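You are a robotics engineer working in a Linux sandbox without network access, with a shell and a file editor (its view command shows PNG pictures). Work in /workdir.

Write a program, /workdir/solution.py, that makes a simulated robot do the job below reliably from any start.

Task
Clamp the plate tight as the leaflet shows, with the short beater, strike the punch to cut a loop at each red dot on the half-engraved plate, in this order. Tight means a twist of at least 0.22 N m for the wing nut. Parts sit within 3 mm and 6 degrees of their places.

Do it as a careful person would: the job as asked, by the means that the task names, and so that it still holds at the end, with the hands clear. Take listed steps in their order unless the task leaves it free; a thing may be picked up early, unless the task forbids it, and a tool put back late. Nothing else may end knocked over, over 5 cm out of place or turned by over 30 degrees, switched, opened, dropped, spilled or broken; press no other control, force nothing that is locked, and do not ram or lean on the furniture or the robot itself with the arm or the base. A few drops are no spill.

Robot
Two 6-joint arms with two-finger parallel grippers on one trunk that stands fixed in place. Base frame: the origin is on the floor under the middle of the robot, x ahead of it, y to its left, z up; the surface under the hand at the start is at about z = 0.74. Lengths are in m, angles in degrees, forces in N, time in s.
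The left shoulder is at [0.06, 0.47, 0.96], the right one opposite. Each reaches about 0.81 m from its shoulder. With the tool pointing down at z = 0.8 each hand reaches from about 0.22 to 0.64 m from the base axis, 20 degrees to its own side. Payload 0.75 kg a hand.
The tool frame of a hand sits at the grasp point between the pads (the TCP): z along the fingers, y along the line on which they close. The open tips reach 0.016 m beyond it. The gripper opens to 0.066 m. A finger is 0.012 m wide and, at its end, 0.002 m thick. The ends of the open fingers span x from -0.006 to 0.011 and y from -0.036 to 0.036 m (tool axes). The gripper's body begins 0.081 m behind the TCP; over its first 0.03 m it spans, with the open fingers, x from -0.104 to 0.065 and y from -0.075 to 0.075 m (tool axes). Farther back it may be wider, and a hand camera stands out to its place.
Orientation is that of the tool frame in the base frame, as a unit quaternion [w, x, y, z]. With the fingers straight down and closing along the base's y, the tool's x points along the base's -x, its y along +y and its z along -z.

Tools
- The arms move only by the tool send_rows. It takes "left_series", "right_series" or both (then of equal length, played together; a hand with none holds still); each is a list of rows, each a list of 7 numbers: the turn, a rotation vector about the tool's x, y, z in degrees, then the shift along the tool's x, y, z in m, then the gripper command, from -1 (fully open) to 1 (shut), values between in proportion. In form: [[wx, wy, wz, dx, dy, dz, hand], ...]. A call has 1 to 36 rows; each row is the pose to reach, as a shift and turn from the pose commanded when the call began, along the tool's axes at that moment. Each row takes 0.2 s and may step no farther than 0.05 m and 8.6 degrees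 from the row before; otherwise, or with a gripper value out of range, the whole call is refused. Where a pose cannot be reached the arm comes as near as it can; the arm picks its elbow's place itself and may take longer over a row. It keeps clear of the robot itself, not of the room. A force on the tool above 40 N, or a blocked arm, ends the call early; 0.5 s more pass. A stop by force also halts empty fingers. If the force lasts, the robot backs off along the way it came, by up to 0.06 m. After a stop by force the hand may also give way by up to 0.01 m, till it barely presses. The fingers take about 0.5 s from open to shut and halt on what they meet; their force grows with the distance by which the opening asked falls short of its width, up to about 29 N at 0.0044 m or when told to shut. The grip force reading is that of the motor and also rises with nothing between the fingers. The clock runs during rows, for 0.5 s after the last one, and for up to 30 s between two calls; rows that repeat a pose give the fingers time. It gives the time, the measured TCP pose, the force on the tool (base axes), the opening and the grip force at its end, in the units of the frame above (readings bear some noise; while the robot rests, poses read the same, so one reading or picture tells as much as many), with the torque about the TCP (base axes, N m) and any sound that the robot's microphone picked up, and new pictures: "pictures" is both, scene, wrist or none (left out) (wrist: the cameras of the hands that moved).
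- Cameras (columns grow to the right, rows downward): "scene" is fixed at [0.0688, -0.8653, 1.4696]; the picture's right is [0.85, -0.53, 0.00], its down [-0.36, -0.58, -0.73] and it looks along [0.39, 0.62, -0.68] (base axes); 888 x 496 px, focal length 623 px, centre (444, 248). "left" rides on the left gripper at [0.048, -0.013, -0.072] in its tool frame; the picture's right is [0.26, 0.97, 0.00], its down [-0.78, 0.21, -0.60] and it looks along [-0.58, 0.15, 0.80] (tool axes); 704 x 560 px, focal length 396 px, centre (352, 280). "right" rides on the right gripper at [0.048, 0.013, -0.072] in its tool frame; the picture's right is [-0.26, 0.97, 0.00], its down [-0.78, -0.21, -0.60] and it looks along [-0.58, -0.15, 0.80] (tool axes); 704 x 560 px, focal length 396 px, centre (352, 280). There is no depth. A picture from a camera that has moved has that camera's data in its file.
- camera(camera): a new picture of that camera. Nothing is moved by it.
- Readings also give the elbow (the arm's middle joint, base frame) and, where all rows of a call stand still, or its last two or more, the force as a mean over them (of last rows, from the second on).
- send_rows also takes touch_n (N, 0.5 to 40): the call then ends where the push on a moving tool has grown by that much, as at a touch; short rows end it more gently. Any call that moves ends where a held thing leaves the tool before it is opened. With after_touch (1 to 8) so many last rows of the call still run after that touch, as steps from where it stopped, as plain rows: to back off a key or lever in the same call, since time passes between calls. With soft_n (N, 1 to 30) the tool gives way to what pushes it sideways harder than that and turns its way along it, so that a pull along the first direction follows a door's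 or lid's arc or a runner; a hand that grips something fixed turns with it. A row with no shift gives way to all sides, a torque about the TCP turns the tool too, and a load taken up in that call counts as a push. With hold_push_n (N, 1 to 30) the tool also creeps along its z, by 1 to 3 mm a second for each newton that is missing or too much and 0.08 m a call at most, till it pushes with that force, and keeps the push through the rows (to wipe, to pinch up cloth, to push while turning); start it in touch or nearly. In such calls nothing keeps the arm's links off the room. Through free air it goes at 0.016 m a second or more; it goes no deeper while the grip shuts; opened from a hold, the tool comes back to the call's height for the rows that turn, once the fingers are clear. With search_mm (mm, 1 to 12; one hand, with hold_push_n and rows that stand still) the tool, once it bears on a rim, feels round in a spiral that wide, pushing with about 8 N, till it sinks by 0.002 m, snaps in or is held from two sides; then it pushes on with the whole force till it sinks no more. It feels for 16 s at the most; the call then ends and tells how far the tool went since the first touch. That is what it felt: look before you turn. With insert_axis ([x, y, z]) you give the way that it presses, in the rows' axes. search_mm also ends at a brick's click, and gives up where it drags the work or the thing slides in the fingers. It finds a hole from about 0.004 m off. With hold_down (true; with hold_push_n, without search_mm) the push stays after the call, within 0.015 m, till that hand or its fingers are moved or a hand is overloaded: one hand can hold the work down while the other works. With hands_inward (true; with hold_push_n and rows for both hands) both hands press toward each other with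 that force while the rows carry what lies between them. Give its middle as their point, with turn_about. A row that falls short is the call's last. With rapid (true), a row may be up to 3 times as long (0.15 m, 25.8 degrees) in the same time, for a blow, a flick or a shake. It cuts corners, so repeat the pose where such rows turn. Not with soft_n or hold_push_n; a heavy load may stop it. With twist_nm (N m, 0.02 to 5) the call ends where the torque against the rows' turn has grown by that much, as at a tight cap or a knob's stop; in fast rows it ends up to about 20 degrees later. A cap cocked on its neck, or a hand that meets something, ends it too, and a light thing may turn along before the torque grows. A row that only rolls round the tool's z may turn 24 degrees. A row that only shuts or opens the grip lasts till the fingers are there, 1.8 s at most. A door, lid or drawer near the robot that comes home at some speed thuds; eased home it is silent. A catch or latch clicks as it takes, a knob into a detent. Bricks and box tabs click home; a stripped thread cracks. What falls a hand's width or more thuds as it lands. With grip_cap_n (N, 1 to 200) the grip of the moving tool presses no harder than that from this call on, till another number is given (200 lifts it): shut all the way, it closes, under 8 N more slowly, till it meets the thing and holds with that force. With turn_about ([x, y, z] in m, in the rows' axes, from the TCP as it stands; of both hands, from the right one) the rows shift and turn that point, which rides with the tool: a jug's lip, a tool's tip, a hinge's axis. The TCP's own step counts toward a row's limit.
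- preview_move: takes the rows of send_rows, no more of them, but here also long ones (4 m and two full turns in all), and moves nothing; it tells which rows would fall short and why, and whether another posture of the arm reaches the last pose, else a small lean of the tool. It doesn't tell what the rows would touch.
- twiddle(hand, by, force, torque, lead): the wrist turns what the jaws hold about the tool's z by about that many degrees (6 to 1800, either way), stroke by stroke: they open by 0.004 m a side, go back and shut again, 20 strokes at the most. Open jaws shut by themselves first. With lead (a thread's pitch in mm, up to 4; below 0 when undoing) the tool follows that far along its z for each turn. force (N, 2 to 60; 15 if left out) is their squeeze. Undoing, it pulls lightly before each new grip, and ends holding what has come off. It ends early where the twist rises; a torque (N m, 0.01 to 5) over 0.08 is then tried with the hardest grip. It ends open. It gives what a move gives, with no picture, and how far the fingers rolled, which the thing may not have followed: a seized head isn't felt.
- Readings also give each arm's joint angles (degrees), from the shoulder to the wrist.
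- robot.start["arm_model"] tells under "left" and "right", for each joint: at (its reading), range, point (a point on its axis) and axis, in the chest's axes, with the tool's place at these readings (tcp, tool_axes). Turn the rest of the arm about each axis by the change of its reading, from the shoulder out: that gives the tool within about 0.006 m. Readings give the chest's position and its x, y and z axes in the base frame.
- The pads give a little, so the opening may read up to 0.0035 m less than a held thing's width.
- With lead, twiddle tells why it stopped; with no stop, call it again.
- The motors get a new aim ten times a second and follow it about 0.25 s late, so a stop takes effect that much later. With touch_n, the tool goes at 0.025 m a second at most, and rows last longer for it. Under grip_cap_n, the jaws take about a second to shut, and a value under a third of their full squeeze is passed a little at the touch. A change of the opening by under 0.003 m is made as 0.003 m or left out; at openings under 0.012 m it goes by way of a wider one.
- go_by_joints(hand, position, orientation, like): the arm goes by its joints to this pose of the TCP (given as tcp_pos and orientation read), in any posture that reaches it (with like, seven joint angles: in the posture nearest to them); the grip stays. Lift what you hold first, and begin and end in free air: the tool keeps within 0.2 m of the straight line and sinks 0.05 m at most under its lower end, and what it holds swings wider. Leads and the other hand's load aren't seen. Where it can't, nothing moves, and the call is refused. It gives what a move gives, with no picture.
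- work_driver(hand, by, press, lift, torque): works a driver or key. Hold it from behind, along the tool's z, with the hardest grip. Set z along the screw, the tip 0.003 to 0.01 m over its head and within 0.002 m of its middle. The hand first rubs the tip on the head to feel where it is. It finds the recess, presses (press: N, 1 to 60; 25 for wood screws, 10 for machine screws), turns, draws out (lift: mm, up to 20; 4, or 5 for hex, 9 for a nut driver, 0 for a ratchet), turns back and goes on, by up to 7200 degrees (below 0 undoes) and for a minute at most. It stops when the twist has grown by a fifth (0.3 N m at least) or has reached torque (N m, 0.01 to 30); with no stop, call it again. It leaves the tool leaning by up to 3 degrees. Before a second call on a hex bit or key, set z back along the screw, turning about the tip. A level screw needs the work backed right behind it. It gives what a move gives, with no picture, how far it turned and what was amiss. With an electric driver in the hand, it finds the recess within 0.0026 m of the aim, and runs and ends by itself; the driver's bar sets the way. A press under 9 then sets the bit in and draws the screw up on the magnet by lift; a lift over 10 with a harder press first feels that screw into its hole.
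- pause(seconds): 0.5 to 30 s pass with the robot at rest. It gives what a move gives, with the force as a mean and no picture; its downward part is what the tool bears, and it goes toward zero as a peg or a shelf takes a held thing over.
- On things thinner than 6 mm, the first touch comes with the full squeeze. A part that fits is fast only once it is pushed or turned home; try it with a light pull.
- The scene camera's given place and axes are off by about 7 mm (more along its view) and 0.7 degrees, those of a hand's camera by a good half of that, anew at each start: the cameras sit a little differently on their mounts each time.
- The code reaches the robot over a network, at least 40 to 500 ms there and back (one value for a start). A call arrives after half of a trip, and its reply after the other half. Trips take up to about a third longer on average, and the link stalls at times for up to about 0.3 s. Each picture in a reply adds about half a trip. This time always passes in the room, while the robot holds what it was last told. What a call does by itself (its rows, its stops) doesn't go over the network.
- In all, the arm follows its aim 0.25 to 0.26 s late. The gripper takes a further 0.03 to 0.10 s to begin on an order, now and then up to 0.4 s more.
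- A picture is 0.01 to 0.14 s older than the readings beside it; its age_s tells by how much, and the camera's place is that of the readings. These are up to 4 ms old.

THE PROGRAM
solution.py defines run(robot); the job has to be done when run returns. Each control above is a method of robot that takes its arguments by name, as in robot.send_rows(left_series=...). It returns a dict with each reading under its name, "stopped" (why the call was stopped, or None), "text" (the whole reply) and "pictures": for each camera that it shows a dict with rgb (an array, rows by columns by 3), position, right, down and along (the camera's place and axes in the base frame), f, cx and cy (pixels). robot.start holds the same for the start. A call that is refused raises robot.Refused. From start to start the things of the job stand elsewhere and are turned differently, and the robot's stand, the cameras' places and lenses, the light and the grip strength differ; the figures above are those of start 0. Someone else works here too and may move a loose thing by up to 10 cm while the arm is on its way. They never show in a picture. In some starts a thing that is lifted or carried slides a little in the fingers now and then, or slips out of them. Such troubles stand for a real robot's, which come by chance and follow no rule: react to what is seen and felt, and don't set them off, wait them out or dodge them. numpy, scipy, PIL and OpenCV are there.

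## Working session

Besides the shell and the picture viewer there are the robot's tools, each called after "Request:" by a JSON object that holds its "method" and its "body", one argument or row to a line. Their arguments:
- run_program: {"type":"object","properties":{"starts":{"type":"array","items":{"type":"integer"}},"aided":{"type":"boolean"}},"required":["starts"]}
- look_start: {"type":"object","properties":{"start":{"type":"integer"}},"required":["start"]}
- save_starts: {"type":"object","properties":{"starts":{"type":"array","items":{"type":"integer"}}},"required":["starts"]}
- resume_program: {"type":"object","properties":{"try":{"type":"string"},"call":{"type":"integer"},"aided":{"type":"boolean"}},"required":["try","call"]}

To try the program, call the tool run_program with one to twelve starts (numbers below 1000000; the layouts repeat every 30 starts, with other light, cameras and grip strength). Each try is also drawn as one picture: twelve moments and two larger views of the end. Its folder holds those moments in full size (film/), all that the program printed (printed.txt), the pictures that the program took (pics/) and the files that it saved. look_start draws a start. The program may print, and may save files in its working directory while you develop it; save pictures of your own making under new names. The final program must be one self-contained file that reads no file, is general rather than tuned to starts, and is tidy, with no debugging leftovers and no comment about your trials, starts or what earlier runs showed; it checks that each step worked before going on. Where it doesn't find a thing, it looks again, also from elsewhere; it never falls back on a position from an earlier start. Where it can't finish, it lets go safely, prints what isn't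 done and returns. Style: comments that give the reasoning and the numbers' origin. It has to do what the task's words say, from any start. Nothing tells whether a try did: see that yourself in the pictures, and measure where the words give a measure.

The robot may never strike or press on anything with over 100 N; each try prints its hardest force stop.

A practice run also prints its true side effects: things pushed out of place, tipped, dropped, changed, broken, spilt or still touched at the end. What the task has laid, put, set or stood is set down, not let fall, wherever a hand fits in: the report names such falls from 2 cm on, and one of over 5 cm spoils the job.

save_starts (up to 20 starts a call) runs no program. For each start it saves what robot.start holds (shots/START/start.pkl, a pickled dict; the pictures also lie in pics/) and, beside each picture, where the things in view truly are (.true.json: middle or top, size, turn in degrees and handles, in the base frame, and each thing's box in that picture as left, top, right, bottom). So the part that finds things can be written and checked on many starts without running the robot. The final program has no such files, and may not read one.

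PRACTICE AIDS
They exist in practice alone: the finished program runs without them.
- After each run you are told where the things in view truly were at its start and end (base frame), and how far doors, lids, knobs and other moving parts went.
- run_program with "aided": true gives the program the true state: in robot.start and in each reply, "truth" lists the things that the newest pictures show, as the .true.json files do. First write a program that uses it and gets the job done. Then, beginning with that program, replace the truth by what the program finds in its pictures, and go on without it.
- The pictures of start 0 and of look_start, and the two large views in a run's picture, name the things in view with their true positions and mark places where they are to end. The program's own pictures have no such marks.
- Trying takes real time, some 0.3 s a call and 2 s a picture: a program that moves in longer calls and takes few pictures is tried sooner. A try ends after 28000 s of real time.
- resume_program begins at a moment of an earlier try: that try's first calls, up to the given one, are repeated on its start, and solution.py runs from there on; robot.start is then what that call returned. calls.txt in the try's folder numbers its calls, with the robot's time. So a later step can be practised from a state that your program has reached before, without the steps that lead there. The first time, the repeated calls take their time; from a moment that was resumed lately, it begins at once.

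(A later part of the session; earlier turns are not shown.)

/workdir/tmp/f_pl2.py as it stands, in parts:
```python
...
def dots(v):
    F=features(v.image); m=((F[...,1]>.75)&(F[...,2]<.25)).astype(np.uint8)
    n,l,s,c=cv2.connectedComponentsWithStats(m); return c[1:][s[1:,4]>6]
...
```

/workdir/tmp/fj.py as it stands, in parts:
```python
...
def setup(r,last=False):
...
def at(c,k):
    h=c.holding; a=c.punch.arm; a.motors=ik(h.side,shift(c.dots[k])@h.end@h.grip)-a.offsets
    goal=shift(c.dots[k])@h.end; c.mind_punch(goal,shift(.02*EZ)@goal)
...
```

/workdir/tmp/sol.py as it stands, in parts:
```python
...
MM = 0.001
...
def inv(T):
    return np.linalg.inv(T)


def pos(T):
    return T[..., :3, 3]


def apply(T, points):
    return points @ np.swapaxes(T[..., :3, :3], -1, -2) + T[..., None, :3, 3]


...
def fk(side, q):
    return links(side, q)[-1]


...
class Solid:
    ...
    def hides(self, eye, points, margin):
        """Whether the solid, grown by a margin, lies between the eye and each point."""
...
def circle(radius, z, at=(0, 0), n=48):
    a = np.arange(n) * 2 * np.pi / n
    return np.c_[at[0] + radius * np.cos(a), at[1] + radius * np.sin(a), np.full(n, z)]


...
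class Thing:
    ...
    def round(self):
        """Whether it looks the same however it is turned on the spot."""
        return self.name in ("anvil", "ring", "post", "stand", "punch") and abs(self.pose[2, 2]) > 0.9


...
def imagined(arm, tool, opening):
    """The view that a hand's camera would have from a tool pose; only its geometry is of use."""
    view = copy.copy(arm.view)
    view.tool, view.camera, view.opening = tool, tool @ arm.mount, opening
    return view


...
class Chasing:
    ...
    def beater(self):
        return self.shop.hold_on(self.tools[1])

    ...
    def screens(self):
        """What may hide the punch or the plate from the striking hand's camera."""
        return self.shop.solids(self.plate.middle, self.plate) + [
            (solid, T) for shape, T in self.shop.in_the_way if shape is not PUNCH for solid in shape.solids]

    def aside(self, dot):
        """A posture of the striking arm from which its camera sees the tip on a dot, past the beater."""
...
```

```bash
cd /workdir; cat src/10_kin.py src/70_shop.py; cat tmp/rv.py
```

```text
import contextlib
import copy
import itertools
from collections import namedtuple
from types import SimpleNamespace

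import cv2
import numpy as np
from scipy.optimize import least_squares
from scipy.spatial import ConvexHull
from scipy.spatial.transform import Rotation

MM = 0.001
EX, EY, EZ = np.eye(3)
TABLE = 0.74                                   # height of the table top, from the task


class Failed(Exception):
    """A step did not work out; the message says which."""


class Stopped(Failed):
    """The robot ended a move early."""


class Lost(Failed):
    """A thing is not where it was thought to be, on the table or in the hand."""


class Moved(Lost):
    """A thing was gone when the hand came for it."""

    def __init__(self, thing):
        super().__init__(f"the {thing.name} is not where it was")
        self.thing = thing


def note(*words):
    print(*words, flush=True)


# ----------------------------------------------------------------------------------------------
# Poses (4 x 4 matrices, angles in degrees; everything also works on stacks of them)
# ----------------------------------------------------------------------------------------------

def unit(v):
    return v / (np.linalg.norm(v, axis=-1, keepdims=True) + 1e-12)


def turn(axis, degrees):
    """Pose that turns about the x, y or z axis (0, 1, 2)."""
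    a = np.radians(degrees)
    T = np.zeros(np.shape(a) + (4, 4))
    i, j = (axis + 1) % 3, (axis + 2) % 3
    T[..., axis, axis] = T[..., 3, 3] = 1
    T[..., i, i] = T[..., j, j] = np.cos(a)
    T[..., j, i] = np.sin(a)
    T[..., i, j] = -np.sin(a)
    return T


def shift(x, y=None, z=None):
    """Pose that shifts by a vector, or by three numbers."""
    v = np.asarray(x, float) if y is None else np.stack(np.broadcast_arrays(x, y, z), -1)
    T = np.zeros(v.shape[:-1] + (4, 4)) + np.eye(4)
    T[..., :3, 3] = v
    return T


def twist(v):
    """Pose from a shift and a rotation vector in radians (six numbers)."""
    T = shift(v[:3])
    T[:3, :3] = Rotation.from_rotvec(v[3:]).as_matrix()
    return T


def untwist(T):
    return np.concatenate([pos(T), Rotation.from_matrix(T[..., :3, :3]).as_rotvec()], -1)


def inv(T):
    return np.linalg.inv(T)


def pos(T):
    return T[..., :3, 3]


def apply(T, points):
    return points @ np.swapaxes(T[..., :3, :3], -1, -2) + T[..., None, :3, 3]


def angle_between(a, b):
    return np.degrees(np.arccos(np.clip((unit(a) * unit(b)).sum(-1), -1, 1)))


def heading(v):
    return np.degrees(np.arctan2(v[..., 1], v[..., 0]))


def wrap(degrees, period=360):
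    return (degrees + period / 2) % period - period / 2


def about(point, T):
    """The motion T, carried out about a point instead of the origin."""
    return shift(point) @ T @ shift(-np.asarray(point))


def pointing(yaw, pitch=0.0):
    """Tool axes with the fingers down and closing across `yaw`, then tipped forward by `pitch`."""
    return turn(2, yaw) @ turn(1, 180 - np.asarray(pitch, float))


# ----------------------------------------------------------------------------------------------
# Arm kinematics. Lengths and joint ranges are those of robot.start["arm_model"]; the left arm's
# joints 1, 4 and 6 count the other way round.
# ----------------------------------------------------------------------------------------------

SIDES = ("left", "right")
SHOULDER = {"left": np.array([0.06, 0.47, 0.96]), "right": np.array([0.06, -0.47, 0.96])}
JOINT_SIGN = {"left": np.array([-1, 1, 1, -1, 1, -1.0]), "right": np.ones(6)}
UPPER_ARM, FOREARM, HAND = np.array([0.05955, 0, 0.3]), 0.3, 0.2
# Ranges with room for offsets and friction. The elbow stays bent by 9 degrees and the wrist by
# 14, since rows are poses and a straight elbow or wrist leaves the joints undetermined.
Q_LOW = np.array([-100, -60, 20, -165, 14, -168.0])
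Q_HIGH = np.array([100, 69, 165, 165, 121, 168.0])


def nearest_side(point):
    return "left" if point[1] > 0 else "right"


def links(side, q):
    """Frames after each of the six joints; the last one is the tool's."""
    waist = shift(SHOULDER[side]) @ turn(2, q[..., 0])
    upper = waist @ turn(1, q[..., 1])
    fore = upper @ shift(UPPER_ARM) @ turn(1, q[..., 2])
    rolled = fore @ shift(FOREARM * EZ) @ turn(2, q[..., 3])
    wrist = rolled @ turn(1, q[..., 4])
    return waist, upper, fore, rolled, wrist, wrist @ shift(HAND * EZ) @ turn(2, q[..., 5])


def fk(side, q):
    return links(side, q)[-1]


def ik(side, T):
    """Joint angles for tool poses, elbow up. Where the arm is too short it is stretched out straight."""
    w = pos(T) - HAND * T[..., :3, 2] - SHOULDER[side]
    upper, crook = np.linalg.norm(UPPER_ARM), np.arctan2(UPPER_ARM[0], UPPER_ARM[2])
    c = ((w ** 2).sum(-1) - upper ** 2 - FOREARM ** 2) / (2 * upper * FOREARM)
    bend = np.arccos(np.clip(c, -1, 1))
    lean = (np.arctan2(np.hypot(w[..., 0], w[..., 1]), w[..., 2])
            - np.arctan2(FOREARM * np.sin(bend), upper + FOREARM * np.cos(bend)))
    q1, q2, q3 = heading(w), np.degrees(lean - crook), np.degrees(bend + crook)
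    M = turn(1, -q2 - q3) @ turn(2, -q1) @ T
    q5 = np.degrees(np.arccos(np.clip(M[..., 2, 2], -1, 1)))
    q6 = np.degrees(np.arctan2(M[..., 2, 1], -M[..., 2, 0]))
    return np.stack([q1, q2, q3, heading(M[..., :3, 2]), q5, q6], -1)


def joint_room(q):
    """Degrees left to the nearest end of a joint's range; below zero if out of reach."""
    return np.minimum(q - Q_LOW, Q_HIGH - q).min(-1)


def posture(side, T, near, point=np.zeros(3), keep=()):
    """Joint angles for a tool pose. At the end of the reach, or with some joints kept as in `near`,
    the hand tips a little instead, so that `point` (tool frame) still gets to its place."""
    q = ik(side, T)
    if joint_room(q) >= 0 and not keep:
        return q
    if keep or abs(q - near).max() < 45:
        q = np.array(near)
    free = np.setdiff1d(range(6), keep)

    def misses(x):
        q[free] = x
        F = fk(side, q)
        return np.r_[pos((F - T) @ shift(point)) / (0.1 * MM), np.degrees(untwist(F @ inv(T))[3:])]

    low, high = Q_LOW[free], Q_HIGH[free]
    q[free] = least_squares(misses, np.clip(q[free], low + 1e-3, high - 1e-3), bounds=(low, high), max_nfev=40).x
    return q


def jacobian(side, q):
    """Shift (m) and turn (rad) of the tool, in base axes, for one degree of each joint."""
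    frames = links(side, q)
    axes = np.array([T[:3, k] for T, k in zip(frames, (2, 1, 1, 2, 1, 2))])
    arms = pos(frames[-1]) - np.array([pos(T) for T in frames])
    return np.radians(np.c_[np.cross(axes, arms), axes].T)


def gravity_torque(side, q, load):
    """N m on each joint from the links (about 0.8, 0.7 and 0.9 kg) and a load at the TCP."""
    frames = links(side, q)
    s, e, w, t = (pos(frames[k]) for k in (1, 2, 3, 5))
    masses = [(0.8, s + 0.7 * (e - s), 1), (0.73, e + 0.55 * (w - e), 2),
              (0.9, w + 0.4 * (t - w), 5), (load, t, 5)]
    return np.stack([sum((np.cross(c - pos(T), -9.81 * m * EZ) * T[..., :3, k]).sum(-1)
                         for m, c, last in masses if j <= last)
                     for j, (T, k) in enumerate(zip(frames, (2, 1, 1, 2, 1, 2)))], -1)


def lifting_reserve(side, q, load):
    """N m that the shoulder has to spare. It was measured to stall when it lifts against 11.7."""
    return 11.7 - gravity_torque(side, q, load)[..., 1]


# ----------------------------------------------------------------------------------------------
# The workplace: what stands where, and safe ways between postures
# ----------------------------------------------------------------------------------------------

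PARKED = np.array([0, -25, 115, 0, 80, 0.0])    # folded back, high over the arm's own side
# Swing of the hand from the way it reaches, pitch, lean and distance of the views of the block.
CALIBRATION_VIEWS = [(-20, -5, 0, 0.4), (-58, 5, 10, 0.29), (68, -10, -20, 0.25), (-12, 15, -10, 0.21),
                     (-95, -15, 15, 0.23)]
# Middles of the views of the table (y towards the arm's own side); they overlap by half.
SWEEP = [(0.66, 0.14), (0.68, 0.33), (0.62, 0.52), (0.42, 0.54), (0.42, 0.38), (0.4, 0.2)]


class Thing:
    def __init__(self, name, shape, pose):
        self.name, self.shape, self.pose = name, shape, pose
        self.placed = False

    @property
    def middle(self):
        return apply(self.pose, self.shape.middle[None])[0]

    @property
    def round(self):
        """Whether it looks the same however it is turned on the spot."""
        return self.name in ("anvil", "ring", "post", "stand", "punch") and abs(self.pose[2, 2]) > 0.9


def hand_skin(arm, opening):
    """Points on a hand and on what it holds, in the tool's frame."""
    load = [arm.hold.load] if arm.hold else []
    return np.concatenate([BODY_SKIN, finger_points(opening)[::3], *load])


class Shop:
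    def __init__(self, robot):
        self.arms = {side: Arm(robot, side) for side in SIDES}
        self.calibration = Calibration(self.arms)
        self.things = []
        self.waiting, self.in_the_way = None, []    # an arm that stays over the block, and its shapes
        self.awkward = []                       # arms and postures in which something has gone amiss
        self.rng = np.random.default_rng(0)

    @property
    def block(self):
        return self.calibration.block

    def standing(self, *without):
        block = [] if self.block is None else [(BLOCK, self.block)]
        without += tuple(arm.hold.thing for arm in self.arms.values() if arm.hold)
        return block + [(t.shape, t.pose) for t in self.things if t not in without]

    def named(self, name):
        return [thing for thing in self.things if thing.name == name]

    def hold_on(self, thing):
        return next((arm.hold for arm in self.arms.values() if arm.hold and arm.hold.thing is thing), None)

    def in_stand(self, punch):
        return (not self.hold_on(punch) and punch.round
                and np.linalg.norm(pos(punch.pose) - pos(self.named("stand")[0].pose)) < 0.02)

    def terrain(self, *without):
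        return Terrain(self.standing(*without) + self.in_the_way, awkward=self.awkward)

    def solids(self, near, *without, block=True):
        """What may hide something near a point from a hand camera. The plate is open to what lies in it."""
        return [(solid, T) for shape, T in self.standing(*without)[not block:] for solid in shape.solids
                if 0.075 * (shape is PLATE) <= np.linalg.norm(apply(T, shape.middle[None])[0] - near) < shape.radius + 0.25]

    def park(self, arm):
        if abs(arm.q - PARKED).max() > 5:
            self.travel(arm, PARKED)

    def end_waiting(self):
        """Frees the arm that stays over the block, once the other is out of its way."""
        for arm in self.arms.values():
            if self.waiting not in (None, arm):
                self.park(arm)
        self.waiting, self.in_the_way = None, []

    def travel(self, arm, goal, terrain=None, margin=0.02):
        """Goes up, across and down to a posture, no higher than is needed to clear everything."""
        for other in self.arms.values():
            if other not in (arm, self.waiting) and abs(goal - PARKED).max() > 5:
                self.park(other)
        terrain, skin = terrain or self.terrain(), hand_skin(arm, arm.opening)
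        start, end = arm.tool, fk(arm.side, goal)
        ways = []

        def consider(first, across, last):
            stops = [first[-1], *across, last[0]]
            path = np.concatenate([np.linspace(a, b, 40) for a, b in zip(stops, stops[1:])])
            ways.append((terrain.gap(terrain.wide, fk(arm.side, path), skin).min(), first, across, last))
            return ways[-1][0]

        for height in TABLE + np.array([0, 0.08, 0.11, 0.14, 0.17, 0.21, 0.26, 0.32, 0.38]):
            first = arm.line(start, shift((height - start[2, 3]) * EZ) @ start, 0.04) if height > start[2, 3] else [arm.q]
            last = [goal]
            for k in range(int(np.ceil((height - end[2, 3]) / 0.04))):
                last.insert(0, posture(arm.side, shift(min(0.04 * k + 0.04, height - end[2, 3]) * EZ) @ end, last[0]))
            if consider(first, [], last) > margin:
                break
        # Where the other arm is too tall to go over, detours round it are tried at random.
        if max(way[0] for way in ways) < 0:
            for _, first, _, last in 30 * ways[3:]:
                via = np.clip(self.rng.normal((first[-1] + last[0]) / 2, 20), Q_LOW, Q_HIGH)
                if consider(first, [via], last) > margin / 2:
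                    break
        gap, first, across, last = max(ways, key=lambda way: way[0])
        if gap < 0:
            raise Failed("there is no clear way for the arm")
        if across: dbg("DETOUR", len(ways), gap)
        arm.follow(first + across + last, 0.03 if arm.hold else 0.044)

    # -- looking about --

    def peek(self, arm, target, distance, swing=0.0, pitch=-15, lean=0.0):
        """A view of a point from some distance, with the hand swung round by so many degrees."""
        outward = unit((target - SHOULDER[arm.side]) * [1, 1, 0])
        T = viewpoint(arm, target, distance, heading(outward) + swing, pitch, lean)
        terrain, skin = self.terrain(), hand_skin(arm, MAX_OPENING)
        # What is too far for a view from above is looked at more and more from the side.
        for tip in range(0, 70, 3):
            tipped = about(target, twist(np.r_[0, 0, 0, np.radians(tip) * np.cross(outward, EZ)])) @ T
            if joint_room(ik(arm.side, tipped)) > 3 and terrain.gap(terrain.wide, tipped[None], skin)[0] > 0.03:
                self.travel(arm, ik(arm.side, tipped), terrain)
                return [arm.look()]
        return []

    def calibrate(self, arm):
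        """Looks at the block from postures that differ in every joint, till five views agree."""
        views, sighted, side = [], 0, np.sign(-SHOULDER[arm.side][1])
        for k, (swing, pitch, lean, distance) in enumerate(2 * CALIBRATION_VIEWS):
            known = self.block is not None
            target = pos(self.block) if known else np.array([0.47, 0, BLOCK_TOP])
            for view in self.peek(arm, target, distance + 0.01 * k, side * (swing + 4 * k), pitch, side * lean):
                views.append(view)
                fit = spot_block(view, target if known else None)
                if fit:
                    self.calibration.add(view, fit)
                    sighted += 1
            if sighted >= 5 or (sighted == 4 and k >= 4):
                break
        if sighted < 3:
            raise Failed(f"the {arm.side} camera does not find the block")
        mount = spot_fingers(views)
        if mount:
            self.calibration.mounts[arm.side] = mount
            self.calibration.solve()
        return views

    def sweep(self, arm, swing=0.0):
        """Views that cover an arm's half of the table; shut fingers hide less of them."""
        arm.open_to(0)
        side = np.sign(SHOULDER[arm.side][1])
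        return [view for x, y in SWEEP for view in self.peek(arm, np.array([x, side * y, TABLE]), 0.34, swing)]

    def nearest_arm(self, point):
        return self.arms[nearest_side(point)]

    def find(self, looks, count, views, near=None):
        """Poses of things not yet known. Doubtful ones get a closer look, missing ones a wider search.
        A thing that went astray `near` some point may also lie on the block or in the plate."""
        astray, standing = near is not None, self.standing()
        bases = [None] + [base for base in standing if astray and base[0] in (BLOCK, PLATE)]
        for attempt in range(6):
            close = astray and attempt < 3
            area, fits = worktop(self.block), []
            if close:
                area = np.clip([near[:2] - 0.16, near[:2] + 0.16], *area)
            for look, base in itertools.product(looks, bases):
                patch = area if base is None else np.clip(pos(base[1])[:2] + np.array([[-1], [1]]) * base[0].radius, *area)
                if (patch[1] - patch[0]).min() > 0.02:
                    fits += search(views, look, standing, count, patch, base, astray)
            fits = sorted(fits, key=lambda fit: -fit.rank)[:count]
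            doubtful = [fit for fit in fits if fit.match < np.interp(attempt, [0, 1, 4], [0.6, 0.48, 0.42])]
            dbg("find", looks[0].name, attempt, [round(f.match, 2) for f in fits], *([pos(fits[0].pose) * 1e3, fits[0].pose[2, :3]] if astray and fits else []))
            if len(fits) == count and not doubtful:
                return [fit.pose for fit in fits]
            swing = (70, -70, 0)[attempt % 3]
            for fit in doubtful:
                views += self.peek(self.nearest_arm(pos(fit.pose)), pos(fit.pose), 0.2, swing, 0)
            if close:
                views += self.peek(self.nearest_arm(near), near, 0.33, swing)
            elif len(fits) < count or attempt % 2:
                for arm in self.arms.values():
                    views += self.sweep(arm, swing)
        raise Failed(f"a {looks[0].name} was not found")

    def survey(self):
        """Calibrates both arms and finds everything on the table."""
        for arm in self.arms.values():
            arm.anchor(PARKED)
        views = []
        for arm in reversed(self.arms.values()):
            own = self.calibrate(arm)
            own += self.sweep(arm)
            arm.table_colour = table_colour(own, self.block)
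            views += own
        for view in views:
            view.locate()
        leaflet = spot_leaflet(views, self.block)
        if leaflet is not None:
            self.things.append(Thing("leaflet", LEAFLET, leaflet))
        for look in LOOKS:
            self.things += [Thing(look.name, look.shape, T) for T in self.find([look], look.count, views)]
            if look.name == "stand":
                self.things.append(Thing("punch", PUNCH, self.things[-1].pose @ shift(0, 0, PUNCH_IN_STAND)))

    def find_again(self, thing):
        """Looks for a thing that was moved or has slipped away, first round where it was."""
        near, arm = np.append(thing.middle[:2], TABLE + 0.02), self.nearest_arm(thing.middle)
        gone = [thing] + [t for t in self.named("punch") if thing.name == "stand" and self.in_stand(t)]
        self.things = [t for t in self.things if t not in gone]
        arm.open_to(0)
        try:
            looks = [look for look in LOOKS + FALLEN if look.name == thing.name]
            views = self.peek(arm, near, 0.33) + self.peek(arm, near, 0.25, -60, 0)
            before, thing.pose = thing.pose, self.find(looks, 1, views, near)[0]
            for punch in gone[1:]:
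                punch.pose = shift(pos(thing.pose) - pos(before)) @ punch.pose
        finally:
            self.things += gone
from sol import *
import glob,json,sys,os
def run_dir(r): 
    r=str(r); return glob.glob('/workdir/runs/%03d_start'%int(r.split(':')[0])+(r.split(':')[1] if ':' in r else '*'))[0]
def state(r,name): return load_state(None,run_dir(r)+'/state_%s.pkl'%name)
def pics(r): return sorted(f[:-5] for f in glob.glob(run_dir(r)+'/pics/*.json') if 'scene' not in f and 'true' not in f)
def pic_view(shop,f,opening=.066):
    j=json.load(open(f+'.json')); side=f.split('_')[-1]; a=shop.arms[side]
    C=shift(j['position']); C[:3,:3]=Rotation.from_matrix(np.array([j[k] for k in('right','down','along')]).T).as_matrix()
    a.motors=ik(side,C@inv(a.nominal_mount)); a.opening=opening; j['rgb']=cv2.imread(f+'.png')[:,:,::-1]
    return View(a,j)
```

```bash
cd /workdir/tmp; cat > fk3.py <<'E'
from fj import *
for r in sys.argv[1:]:
    shop,c=setup(r); s=c.striking
    for k in (0,2):
        at(c,k); q=c.aside(c.dots[k]); print(r,k,OUT[-1])
        arm=c.beater.arm; v=imagined(arm,fk(arm.side,q),arm.opening)
        marks = c.dots[k] + np.r_[circle(5, 0, n=4), circle(13, 0, n=8), circle(7, 20, n=4), circle(7, 45, n=4)] * MM
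        eye=pos(v.camera); print('   eye-dot',((eye-c.dots[k])*1e3).round())
        for i,(solid,T) in enumerate(c.screens()):
            b=inv(T); h=solid.hides(apply(b,eye[None])[0],apply(b,marks),3*MM)
            if h.any(): print('     ',i,len(c.screens()),'mid',((apply(T,solid.corners).mean(0)-c.dots[k])*1e3).round(),'size',(np.ptp(solid.corners,axis=0)*1e3).round(),''.join('x' if a else '.' for a in h))
E
python3 fk3.py 87:234 87:233 87:224
```

```text
87:234 0 aside -4.609 [ 39.02  23.39  96.44  28.33  24.19 -39.88] 2.574 clear 0.80 dist 0.25 ang 56 far 80 pre 0.0 n 81
   eye-dot [ -44. -202.  139.]
      9 47 mid [ 45. -20. -11.] size [144. 144.  18.] xxxxxxxxxxxx........
      32 47 mid [-36. -10.  69.] size [62. 40. 82.] ................xxx.
      39 47 mid [-36. -10.  69.] size [62. 40. 82.] ................xxx.
87:234 2 aside -4.411 [ 33.34  24.11  93.86  30.83  32.37 -49.3 ] 2.529 clear 0.75 dist 0.24 ang 53 far 77 pre 0.1 n 72
   eye-dot [ -20. -192.  143.]
      7 47 mid [-10. -68.  24.] size [ 8.  8. 68.] ..xx....xxx.........
      9 47 mid [ 44.  25. -10.] size [144. 144.  18.] xxxxxxxxxxxx........
      10 47 mid [-11. -68.  25.] size [68. 18. 12.] xxxxxxx..xxx........
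      12 47 mid [-11. -68.  37.] size [19. 19. 11.] ..xx....xxx.........
      13 47 mid [  4. -66.  47.] size [14.  5. 23.] x..xxx....xx........
      32 47 mid [-36. -10.  69.] size [62. 40. 82.] ................xxx.
      39 47 mid [-36. -10.  69.] size [62. 40. 82.] ................xxx.
87:233 0 aside -5.252 [ 41.85  30.09  84.38  30.31  64.28 -97.35] 2.383 clear 0.80 dist 0.25 ang 57 far 100 pre -0.5 n 54
   eye-dot [ -63. -203.  139.]
      9 47 mid [ 45. -21. -12.] size [144. 144.  18.] xxxxxxxxxxxx........
      32 47 mid [-37.  -5.  69.] size [62. 40. 82.] ................xxx.
      39 47 mid [-37.  -5.  69.] size [62. 40. 82.] ................xxx.
87:233 2 aside -5.279 [ 36.36  38.69  81.78  39.94  29.45 -66.3 ] 1.197 clear 0.45 dist 0.17 ang 59 far 89 pre -0.9 n 42
   eye-dot [  11. -146.   87.]
      9 47 mid [ 44.  25. -11.] size [144. 144.  18.] xxxxxxxxxxxx........
      11 47 mid [-10. -68.  25.] size [68. 18. 12.] xxxxxxxxxxxx..xx....
      23 47 mid [-10. -69.  36.] size [19. 19. 11.] ........xx..........
      24 47 mid [ -2. -57.  47.] size [14.  5. 23.] .xx...xxxx...xxx....
      32 47 mid [-37.  -5.  69.] size [62. 40. 82.] .................xx.
      39 47 mid [-37.  -5.  69.] size [62. 40. 82.] .................xx.
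87:224 0 aside 0.1736 [ 24.37  27.92 107.67  74.43  60.68  51.78] 3.458 clear 0.80 dist 0.26 ang 48 far 34 pre 1.0 n 658
   eye-dot [ -44. -185.  171.]
      9 47 mid [ 46. -22. -12.] size [144. 144.  18.] .......xx...........
      32 47 mid [-37.  -5.  69.] size [62. 40. 82.] ................xxxx
      39 47 mid [-37.  -5.  69.] size [62. 40. 82.] ................xxxx
87:224 2 aside -3.682 [15.68 42.89 86.92 85.25 55.08 57.45] 1.513 clear 0.90 dist 0.26 ang 54 far 22 pre 1.1 n 668
   eye-dot [ 100. -181.  150.]
      9 47 mid [ 46.  23. -12.] size [144. 144.  18.] xxxxxxxxxxxx........
      11 47 mid [ -8. -69.  25.] size [68. 18. 12.] ........xxx.........
      32 47 mid [-37.  -5.  69.] size [62. 40. 82.] .................xx.
      39 47 mid [-37.  -5.  69.] size [62. 40. 82.] .................xx.
```

```bash
cd /workdir; tail -n 32 runs/087_start223/log.txt | cut -c1-190; ls runs/087_start223/pics | tail -n 60 | grep png | tr '\n' ' '; cat runs/08[3-7]*/log.txt | grep -a ridge | awk '{print $NF}' | sort -n | awk '{printf "%.2f\n",$1}' | uniq -c | tr '\n' ';'
```

```text
[1608 2876s] grip tips -1 w 38.7 G 19 Mz 0.07 miss [-0.8 -1.5 -1.7] dq [-0.01 -0.2   0.35 -0.01  0.01 -0.19]
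[1618 2886s] stroke 2214 False False [0.04 0.03 0.02 0.12 0.04 0.09 0.14 0.17] [38.7 38.7 38.7 38.7 38.7 38.7 38.7 38.7 38.7]
[1621 2893s] glance nut m0.82/74 [0.1  0.35 0.81] lag -2 [-56.4 -99.   64.5] y34.0 t0 [-55.4 -99.   45.5] y-119.0 t0 #172
[1621 2893s] strap strap m0.96/75 0.7267 0.2129
[1621 2893s] advance False True 90.55 0.8099
[1622 2896s] hover tips 89 w 57.6 G 0 Mz -0.06 miss [ 1.3  1.1 11.3] dq [ 0.04  0.12  0.32 -0.19 -0.15 -0.12]
[1623 2896s] glance nut m0.71/89 [-0.5   0.02  0.13] lag 0 [-56.4 -99.   64.5] y34.0 t0 [-55.4 -99.   45.5] y-119.0 t0 #173
[1623 2896s] strap strap m0.98/97 1.01 0.2517
[1623 2896s] line_up 0 0.8537 0.2701
[1624 2898s] descend 0 0.5 0.1914 1.166 11.07
[1627 2902s] grip tips 89 w 39.3 G 29 Mz -0.06 miss [ 0.7 -0.2  0. ] dq [-0.   -0.35  0.21  0.02 -0.45 -0.12]
[1634 2909s] stroke 2273 True False [0.26 0.33 0.41 0.31 0.58] [39.3 39.3 39.3 39.6 39.9 39.6]
[1637 2914s] glance nut m0.83/82 [ 0.56 -0.11  0.87] lag 15 [-56.4 -99.   64.5] y-7.0 t0 [-55.4 -99.   45.5] y-121.0 t0 #174
[1637 2914s] strap strap m0.99/84 -0.6512 0.2164
[1637 2914s] advance True True 42.04 0.8748
[1637 2914s] STATE tight at call 1637
[1640 2924s] stand stand m0.95/115 [0.11 0.34 0.36] #175
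[1642 2960s] take punch m0.44/213 [2.  4.5 2.3] #176
[1642 2960s] TROUBLE the punch is not where it was
[1647 2971s] stand stand m0.95/115 [-0.1   0.08  0.02] #177
[1647 2971s] punch in stand? punch m0.20/104 #178
[1651 2980s] find punch 0 []
[1653 2991s] find punch 1 []
[1655 3002s] find punch 2 []
[1657 3011s] find punch 3 []
[1682 3073s] find punch 4 []
[1699 3135s] ADRIFT right 0.044 [ 0.19 -0.05 -2.72 -0.23  1.38  0.4 ] [ 6. 47. 27. 15. 96. 64.]
[1701 3137s] anchor [-0.01 -0.01  0.18 -0.   -0.13 -0.02]
[1709 3151s] find punch 5 []
[1735 3228s] GIVE UP a punch was not found
[1735 3228s] STATE last at call 1735
[1738 3238s] end #179
744_right.png 752_right.png 761_right.png 770_right.png 773_right.png 784_right.png 786_right.png 788_right.png 790_right.png 797_right.png 799_right.png 802_right.png 804_right.png 806_right.png 814_right.png 821_right.png 829_right.png 831_right.png 833_right.png 835_right.png 849_right.png 873_right.png 884_right.png 901_right.png 918_right.png 935_right.png 951_right.png 970_right.png 980_right.png 990_right.png       3 0.00;      1 0.99;      1 1.00;     27 1.01;     31 1.02;     39 1.03;     27 1.04;     25 1.05;      9 1.06;      1 1.11;      1 1.15;      2 1.41;      1 1.44;      1 1.49;      1 1.53;      1 1.54;      1 1.55;      1 1.57;      1 1.58;      1 1.59;      1 1.62;      1 1.64;      1 1.67;      1 1.69;      1 1.84;      1 1.89;      1 1.93;      2 1.95;      1 1.96;      1 2.07;      1 2.22;      1 2.37;      2 2.44;      1 2.46;      1 2.47;      1 2.48;      2 2.55;      1 2.57;      1 2.66;      1 2.73;      1 2.76;      1 2.84;      2 2.85;      2 2.94;      1 2.96;      2 3.10;      2 3.12;      2 3.13;      1 3.18;      1 3.21;      2 3.26;      2 3.33;      1 3.34;      1 3.35;      1 3.36;      1 3.41;      1 3.42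;      1 3.43;      1 3.52;      1 3.62;      1 3.64;      1 3.66;      2 3.76;      1 3.77;      1 3.80;      1 3.85;      2 3.87;      1 3.89;      1 3.93;      1 3.96;      1 3.98;      2 4.05;      1 4.09;      2 4.10;      1 4.24;      1 4.65;
```

```bash
cd /workdir; cat src/60_plan.py src/90_run.py; cat tmp/ed.py
```

```text
# ----------------------------------------------------------------------------------------------
# Planning. The far side of the block is at the very end of both arms' reach, so the way a part
# is taken decides whether it can be put there; where no grip suits both ends it is set down and
# taken anew.
# ----------------------------------------------------------------------------------------------

def disc(radius):
    return cv2.getStructuringElement(cv2.MORPH_ELLIPSE, (2 * radius + 1, 2 * radius + 1))


class Terrain:
    """The height of all that stands on the table, by the millimetre.

    What is above it can also be reached from straight above, so one test covers the way in too.
    """
    CORNER, SIZE = np.array([0.1, -0.85]), np.array([900, 1700])

    def __init__(self, things, aim=2, awkward=()):
        """`aim`: mm by which the hand may be off when it is lined up with care; else that is 7.
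        `awkward`: arms and postures in which something has gone amiss."""
        self.awkward = awkward
        height = np.full(self.SIZE, TABLE, np.float32)
        for shape, T in [(TRUNK, np.eye(4))] + things:
            for solid in shape.solids:
                cells = (apply(T, solid.corners)[:, :2] - self.CORNER) / MM
                low, high = (np.clip(c, 0, self.SIZE).astype(int) for c in (cells.min(0), cells.max(0) + 2))
                x, y = np.mgrid[low[0]:high[0], low[1]:high[1]] * MM + self.CORNER[:, None, None]
                top = solid.roof(T, x, y)
                if shape.hollow:
                    inside = np.hypot(x - T[0, 3], y - T[1, 3]) < shape.hollow[0] * MM
                    top[inside] = T[2, 3] + shape.hollow[1] * MM
                patch = height[low[0]:high[0], low[1]:high[1]]
                np.maximum(patch, top, out=patch)
        self.tight, self.wide = cv2.dilate(height, disc(aim)), cv2.dilate(height, disc(7))

    def gap(self, heights, T, points):
        """For each pose, how far the lowest of these points is above the ground under it."""
        gaps = []
        for first in range(0, len(T), 500):
            P = apply(T[first:first + 500].astype(np.float32), points.astype(np.float32))
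            i, j = (np.clip((P[..., k] - self.CORNER[k]) / MM + 0.5, 0, self.SIZE[k] - 1).astype(int)
                    for k in (0, 1))
            gaps.append((P[..., 2] - heights[i, j]).min(-1))
        return np.concatenate(gaps) if gaps else np.zeros(0)


FINGER_SKIN = cover(FINGER, 5 * MM)
BODY_SKIN = np.concatenate([cover(solid, 14 * MM) for solid in HAND_BODY])


def finger_points(*openings):
    return np.concatenate([apply(T, FINGER_SKIN) for opening in openings for T in both_fingers(opening)])


def pose_costs(side, T, terrain, openings, load, lift=0.04):
    """How awkward each tool pose is: about 0 with room all round, infinite if it cannot be had."""
    flat = T.reshape(-1, 4, 4)
    costs = np.full(len(flat), np.inf)
    # At full stretch a degree of shoulder or elbow is worth under a millimetre, which `posture` makes up for.
    spare = np.array([0, -1.3, 4, 0, 0, 0])
    room = joint_room(ik(side, flat) + spare)
    k = np.flatnonzero(room > 1.5)
    room = np.minimum(room[k], joint_room(ik(side, shift(lift * EZ) @ flat[k]) + spare) + 1)
    k, room = k[room > 1.5], room[room > 1.5]
    fingers = finger_points(*openings)
    corners = np.concatenate([solid.corners for solid in HAND_BODY])
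    for heights, points, least in ((terrain.tight, corners, 2), (terrain.tight, fingers, 0.4),
                                   (terrain.wide, BODY_SKIN, 2)):
        gap = terrain.gap(heights, flat[k], points)
        k, room, gap = (a[gap > least * MM] for a in (k, room, gap))
    q = ik(side, flat[k])
    costs[k] = (2 * np.exp(-room / 7) + np.exp(-gap / (6 * MM))
                + 0.8 * (terrain.gap(terrain.wide, flat[k], fingers) < 0)
                + (2.5 * np.maximum(0.5 - lifting_reserve(side, q, load), 0)) ** 2
                + sum(2 * np.exp(-0.5 * (((q - bad)[:, :5] / 12) ** 2).sum(-1))
                      for arm, bad in terrain.awkward if arm == side))
    return costs.reshape(T.shape[:-2])


def pinch(point, yaw, pitch, depth):
    """Tool pose that has `point` (mm) between the pads, `depth` mm beyond the TCP."""
    return shift(np.array(point) * MM) @ pointing(yaw, pitch) @ shift(-PAD_X, 0, -depth * MM)


def settling(shape, lean=0, rest=np.eye(4)):
    """A part that is put down leaning about x rocks on its lowest edge into a rest: both poses."""
    put, settled = resting(shape, turn(0, lean) @ rest), resting(shape, rest)
    edge = shape.corners[apply(put, shape.corners)[:, 2] < 0.1 * MM].mean(0)
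    return put, shift(apply(put - settled, edge[None])[0] * [1, 1, 0]) @ settled


class Kind:
    """How a sort of part is handled.

    `grips`: (tool pose in the part's frame, cost); `width`: what the fingers span in them;
    `alike`: turns that leave it looking the same; `rests`: the ways to put it on the table;
    `play`: mm and degrees by which it may sit off the grip, along and about the tool's axes.
    """

    def __init__(self, name, shape, mass, width, grips, alike, rests=None, play=((3, 1, 3), (2, 6, 2))):
        self.name, self.shape, self.mass, self.width = name, shape, mass, width * MM
        self.grips, self.grip_costs = (np.array(column) for column in zip(*grips))
        self.alike, self.rests = np.reshape(alike, (-1, 4, 4)), rests or [settling(shape)]
        self.play, self.held_shape = play, shape
        self.wide = min(self.width + 14 * MM, MAX_OPENING)      # opening on the way to it
        self.loose = self.width + 5 * MM                        # opening that lets it go
        self.exact = True

    def rough(self, pose, roll, opening):
        """Grips for a part that no hand can take squarely: the open fingers straddle it askew,
        and turn it as they shut. That is good enough to bring it nearer."""
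        foot = shift(*apply(pose, self.shape.middle[None])[0, :2], apply(pose, self.shape.corners)[:, 2].min())
        lying = inv(foot) @ pose
        outward = heading(pos(pose) - SHOULDER[nearest_side(pos(pose))])
        yaw, pitch, along, aside, z = np.array(list(itertools.product(
            outward + np.arange(-90, 90, 5), PITCHES[4:], range(-15, 6, 5), range(-8, 9, 4), (5, 6.5, 9, 10.5)))).T
        grips = (turn(2, yaw) @ shift(along * MM, aside * MM, z * MM) @ pointing(0, pitch) @ turn(2, roll)
                 @ shift(-PAD_X, 0, -15 * MM))
        square = np.unique((lying @ self.alike[:, None] @ self.grips)[..., :3, 1].reshape(-1, 3).round(2), axis=0)
        askew = np.degrees(np.arccos(np.minimum(abs(square @ grips[:, :3, 1].T).max(0), 1)))
        grips = inv(lying) @ grips
        costs = steep(pitch) + (askew / 45) ** 2 + (along / 12) ** 2 + abs(aside) / 12 + (z - 5) / 3
        # The part has to lie between the middles of the pads.
        skin = np.concatenate([cover(solid, 5 * MM) for solid in self.shape.solids])
        between = abs(apply(inv(grips), skin)[..., ::2] - (PAD_X, 6 * MM)).max(-1) < 6 * MM
        keep = between.sum(1) >= 4
        rough = Kind(self.name, self.shape, self.mass, 8, zip(grips[keep], costs[keep]), np.eye(4), [(lying, lying)])
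        rough.wide, rough.loose, rough.exact = opening, MAX_OPENING, False
        return rough


SMALL_PARTS = ("post", "strap", "nut")
ROUND = turn(2, np.arange(0, 360, 7.5))
HALF_TURN = turn(2, [0, 180])
PITCHES = (-40, -30, -20, -10, 0, 10, 20, 30, 38, 44, 48, 52, 56, 60)


def steep(pitch):
    """A steep hand is the stiffest. Tipped backward, its camera looks straight down and misses the foot."""
    return (pitch / 55) ** 2 + np.maximum(-pitch, 0) / 25


KINDS = {kind.name: kind for kind in (
    Kind("anvil", ANVIL, 0.28, 50, [(pinch((0, 0, z), 0, p, 10), steep(p) + (z - 13) / 4)
                                    for p in PITCHES for z in (13, 14.5, 16)], ROUND),
    Kind("ring", RING, 0.1, 17.5, [(pinch((0, 63.2, 12.5), yaw, p, 11), 3 * steep(p))
                                   for p in PITCHES[1:] for yaw in (0, 180)], ROUND),
    Kind("plate", PLATE, 0.35, 4, [(turn(2, a) @ shift(0, 82 * MM, 20 * MM) @ turn(0, -lean) @ pinch((0, 0, 0), yaw, p, 8),
                                    3 * steep(p) + abs(lean - 12) / 15)
                                   for a in range(0, 360, 6) for p in (-20, 0, 20) for yaw in (0, 180)
                                   for lean in (4, 12)], np.eye(4),
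         play=((0.7, 0.7, 0.05), (0.1, 0.1, 1))),   # only a short arc of its rim is seen in the hand
    Kind("post", POST, 0.08, 18, [(pinch((0, 0, z), 0, p, d), steep(p) + (z - 27) / 20 + (d - 6) / 12)
                                  for p in PITCHES for z, d in ((27, 6), (33, 9), (36, 12))],
         [ROUND, about(POST.middle, turn(0, 180)) @ ROUND]),
    Kind("strap", STRAP, 0.05, 18, [(pinch((x, 0, z), 0, p, 11), steep(p) + (x / 25) ** 2 + (z - 7) / 5)
                                    for p in PITCHES for x in (-26, -18, -9, 0, 9, 18) for z in (7, 8.5)], HALF_TURN),
    Kind("nut", NUT, 0.03, 41, [(pinch((0, 0, 18), 90, p, d), (d - 7) / 8)
                                for p in range(-180, 180, 5) for d in (7, 13, 15)], HALF_TURN,
         [settling(NUT, a) for a in (0, 20, -20, 28, -28)] + 2 * [settling(NUT, 0, turn(0, 110))]),
)}
# A strap that stands on its edge is taken by its upper 6 mm and let go leaning; from 34 degrees on it falls flat.
STRAP_ON_EDGE = Kind("strap", STRAP, 0.05, 12,
                     [(shift(STRAP.middle) @ turn(0, -90) @ pinch((x, 0, 6), yaw, p, 13), steep(p) + (x / 25) ** 2)
                      for p in PITCHES for x in (-18, -9, 0, 9, 18) for yaw in (0, 180)], HALF_TURN,
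                     [settling(STRAP, 45)])
STRAP_ON_EDGE.loose = 28 * MM                   # the lower finger has to get out from under it


class Station:
    """A place where a part is taken or put: for each arm and grip, the best way to hold it there."""

    def __init__(self, kind, poses, terrain, openings, slack=None):
        """`poses`: the part's poses that will do; `slack`: in the clamp, what each costs beyond the rest."""
        self.poses = (np.reshape(poses, (-1, 1, 4, 4)) @ kind.alike).reshape(-1, 4, 4)
        tools = self.poses[None] @ kind.grips[:, None]
        costs = np.array([pose_costs(side, tools, terrain, openings, kind.mass) for side in SIDES])
        costs += 0.5 * (angle_between(tools[..., :3, 2], -EZ) / 55) ** 2
        if slack is not None:
            # Fine work wants a bent elbow; a nearly straight arm follows small steps badly.
            elbows = np.array([ik(side, shift(0.04 * EZ) @ tools)[..., 2] for side in SIDES])
            costs += np.repeat(slack, len(kind.alike)) + (np.maximum(28 - elbows, 0) / 3) ** 2
        self.choice, self.costs = costs.argmin(-1), costs.min(-1)
        self.least = (self.costs + kind.grip_costs).min()
        self.settle = None                      # on the table: how the part moves once it is let go


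class Move:
    """One arm takes a part at one pose and puts it at another, in one grip."""

    def __init__(self, kind, first, second):
        costs = first.costs + second.costs + kind.grip_costs
        best = np.unravel_index(np.argmin(costs), costs.shape)
        self.cost, self.side, self.grip = costs[best], SIDES[best[0]], kind.grips[best[1]]
        self.start, self.end = first.poses[first.choice[best]], second.poses[second.choice[best]]
        self.kind, self.settle = kind, second.settle


def parking_stations(kind, terrain, block, rng):
    """Random free patches of the table, each as a place to put a part and a place to take it from."""
    room = int(kind.shape.radius / MM) + 16     # a finger still fits beside its neighbours
    patch = disc(room) > 0
    for _ in range(20000):
        spot = rng.uniform((worktop(block)[0, 0] + room * MM, -0.48), (0.6, 0.45))
        if rng.random() < 0.4:
            spot[1] = rng.normal(0, 0.12)       # both arms reach the middle
        i, j = ((spot - terrain.CORNER) / MM).astype(int)
        heights = terrain.tight[i - room:i + room + 1, j - room:j + room + 1]
        if heights.shape == patch.shape and heights[patch].max() < TABLE + MM:
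            site = shift(*spot, TABLE) @ turn(2, rng.uniform(0, 360))
            put, settled = site @ np.array(kind.rests[rng.integers(len(kind.rests))])
            station = Station(kind, put, terrain, (kind.width, kind.loose))
            station.settle, station.settled = settled @ inv(put), settled
            if np.isfinite(station.least):
                yield station


REGRASP = 2.5                                   # cost of setting a part down on the way


def plan_move(kind, start, goal, terrain, block, rng):
    """The first move of the cheapest chain that brings a part from one station to another."""
    best = Move(kind, start, goal)
    cost, stops = best.cost, []
    for put in parking_stations(kind, terrain, block, rng):
        if cost < start.least + goal.least + REGRASP + 0.03 * len(stops) or len(stops) >= 250:
            break
        put.again = Station(kind, put.settled, terrain, (kind.width, kind.wide))
        put.reach, put.rest = Move(kind, start, put), Move(kind, put.again, goal).cost + REGRASP
        chains = [(put, put.rest)]
        for other in stops:
            chains += [(a, (a.again.costs + b.costs + kind.grip_costs).min() + REGRASP + b.rest)
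                       for a, b in ((put, other), (other, put))]
        for first, rest in chains:
            if first.reach.cost + rest < cost:
                best, cost = first.reach, first.reach.cost + rest
        stops.append(put)
    best.total, best.searched = cost, len(stops)
    return best if np.isfinite(cost) else None


def plan_fetch(kind, pose, terrain, with_part, block, rng):
    """A move that brings a part to a patch where a hand has it easy; in a rough grip if need be."""
    # The wider the fingers, the surer a rough grip; but the block or the leaflet may leave no room for them.
    # Rolled a little, the hand lifts one side of its body over the block's edge.
    ways = (kind.rough(pose, roll, opening * MM) for roll in (0, 22, -22) for opening in (66, 52, 42, 34))
    # A nut on its side is too low for that; its wings slip under the fingers.
    askew = kind.name in SMALL_PARTS and not (kind.name == "nut" and pose[2, 2] < 0.9)
    for way in itertools.chain([kind], ways if askew else ()):
        start = Station(way, pose, terrain if way.exact else with_part, (way.width, way.wide)[not way.exact:])
        if start.least < (4 if way.exact else np.inf):
            break
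    else:
        return None
    if not way.exact:                           # only the best few grips are tried at the patches
        keep = np.argsort((start.costs + way.grip_costs).min(0))[:12]
        way.grips, way.grip_costs = way.grips[keep], way.grip_costs[keep]
        start = Station(way, pose, with_part, (way.wide,))
    moves = []
    for put in itertools.islice(parking_stations(way, terrain, block, rng), 80):
        move = Move(way, start, put)
        reach = np.linalg.norm((pos(move.end) - SHOULDER[move.side])[:2])
        move.cost += (3 * np.linalg.norm(pos(move.end) - pos(pose)) + 20 * max(reach - 0.5, 0)
                      + abs(heading((move.end @ inv(pose))[:3, 0])) / 200)
        moves.append(move)
    best = min(moves, key=lambda move: move.cost, default=None)
    return best if best and np.isfinite(best.cost) else None


RAKE_OPENING = 6 * MM                           # a narrow gap between the fingers keeps the part in the middle


def plan_rake(kind, pose, terrain, block, rng):
    """For a part that no grip suits: a way to sweep it nearer, or out from behind the block, with the
    fingers as low as they can go. Random sweeps are tried, and then more and more like the best."""
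    corners, fingers = apply(pose, kind.shape.corners), finger_points(RAKE_OPENING)
    top, alone = corners[:, 2].max(), Terrain([(kind.shape, pose)], 0)
    crest = corners[corners[:, 2] > top - 6 * MM].mean(0)

    def judge(side, tries):
        veer, swing, pitch, roll, back, aside, length = tries.T
        # Frames under the crest, with x along the way that the part is to go.
        frames = shift(*crest[:2], TABLE) @ turn(2, heading(SHOULDER[side] - crest) + veer)
        tools = frames @ shift(-back, aside, 0) @ pointing(180 + swing - veer, pitch) @ turn(2, roll) @ shift(-FINGER_END)
        k = np.flatnonzero(joint_room(ik(side, shift(5 * MM * EZ) @ tools)) > -3)
        frames, ways = frames[k], length[k, None] * frames[k, :3, 0]
        path = shift(np.linspace(0, ways, 5)) @ tools[k]
        # The fingers pass 1.5 mm over all else, but may press on the part with 2 mm of overtravel.
        room = [terrain.gap(terrain.tight, T, fingers) - 1.5 * MM for T in path]
        path = shift(0, 0, -np.min(room + [alone.gap(alone.tight, path[0], fingers) + 2 * MM], 0)) @ path
        # The fingers have to come down below the crest on both sides of its line.
        x, y, z = np.moveaxis(apply(inv(frames) @ path[0], fingers[fingers[:, 2] > -20 * MM]), -1, 0)
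        bites = [np.where(abs(y - line) < 3 * MM, top - TABLE - z, 0) for line in (5 * MM, -5 * MM)]
        bite = np.minimum(*np.max(bites, -1))
        idle = -np.where(np.maximum(*bites) > 0, x, -1).max(-1) - 8 * MM
        # A finger's tapering side pushes the part ahead as well, by about 0.4 of the way, till it is past the tip.
        ahead, drift = unit(path[0, :, :3, 2] * [1, 1, 0]), 0.4 * abs(np.sin(np.radians(swing - veer)))[k]
        past = ((pos(path[0] @ shift(FINGER_END)) - crest) * ahead).sum(-1)
        travel = np.minimum(length[k] - np.maximum(idle, 0), np.maximum(past, 0) / (drift + 0.05))
        moves = travel[:, None] * (frames[:, :3, 0] + drift[:, None] * ahead)
        places = crest + np.array([0 * moves, moves])
        remote = (np.linalg.norm(places - SHOULDER[side], axis=-1)
                  - 0.5 * np.minimum(np.linalg.norm(places - pos(block), axis=-1), 0.23))
        gain = remote[0] - remote[1]
        # The part needs bare table to move on.
        free = np.min([terrain.gap(terrain.tight, shift(s * moves + MM * EZ) @ pose, kind.shape.corners[::3])
                       for s in (0.33, 0.66, 1)], 0) > 0
        good = np.flatnonzero((bite > 0) & (idle < 0.02) & free)
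        costs = (pose_costs(side, path[:, good], terrain, (RAKE_OPENING,), 0, 0.02).max(0, initial=0)
                 + (5 * np.exp(-bite / (7 * MM)) + 4 * np.exp(-gain / 0.03) + (roll[k] / 100) ** 2 + 3 * length[k])[good])
        return [SimpleNamespace(cost=cost, side=side, recipe=tries[k[i]], tool=path[0, i], way=ways[i], move=moves[i],
                                bite=bite[i], gain=gain[i])
                for i, cost in zip(good, costs) if np.isfinite(cost)]

    low, high = np.array([(-100, -40, 15, -75, 0, -0.025, 0.03), (100, 40, 60, 75, 0.035, 0.025, 0.09)])
    best = [sweep for side in SIDES for sweep in judge(side, rng.uniform(low, high, (20000, 7)))]
    for spread in (0.12, 0.08, 0.05, 0.03, 0.02, 0.01):
        best = sorted(best, key=lambda sweep: sweep.cost)[:12]
        best += [sweep for old in best
                 for sweep in judge(old.side, np.clip(rng.normal(old.recipe, spread * (high - low), (100, 7)), low, high))]
    useful = [sweep for sweep in best if sweep.bite > 4 * MM and sweep.gain > 0.015]
    return min(useful, key=lambda sweep: sweep.cost, default=None)


# ----------------------------------------------------------------------------------------------
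# The job
# ----------------------------------------------------------------------------------------------

def let_go(shop):
    """Puts back whatever the hands hold, and takes them out of the way."""
    for arm in sorted(2 * list(shop.arms.values()), key=lambda arm: arm is shop.waiting):
        try:
            if arm.hold and arm.hold.thing.name == "punch":
                return_punch(arm.hold, arm.hold.origin)
            elif arm.hold:
                put_back(arm.hold)
            shop.park(arm)
        except Failed as trouble:
            get_clear(shop, trouble)


def run(robot):
    shop, places = Shop(robot), leaflet_places()
    to_do = ["put the clamp together", "tighten the wing nuts", "cut the loops and put the tools back"]
    try:
        shop.survey()
        fetch_early(shop, places)
        for place in places:
            fit_part(shop, place)
        to_do.pop(0)
        tighten_clamp(shop, places)
        to_do.pop(0)
        Chasing(shop).finish()
        to_do.pop(0)
    except Failed as trouble:
        dbg("GIVE UP", trouble)
        note("giving up:", trouble)
    let_go(shop)
    note("not done: " + "; ".join(to_do) if to_do else "done")
def sub(path,old,new,n=1):
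    path='/workdir/src/'+path; s=open(path).read(); assert s.count(old)==n,(path,old,s.count(old)); open(path,'w').write(s.replace(old,new))
def between(path,first,last,new):
    path='/workdir/src/'+path; s=open(path).read(); assert s.count(first)==1,(first,s.count(first)); a=s.index(first); b=len(s) if last is None else s.index(last,a+1)
    open(path,'w').write(s[:a]+new+s[b:])
```

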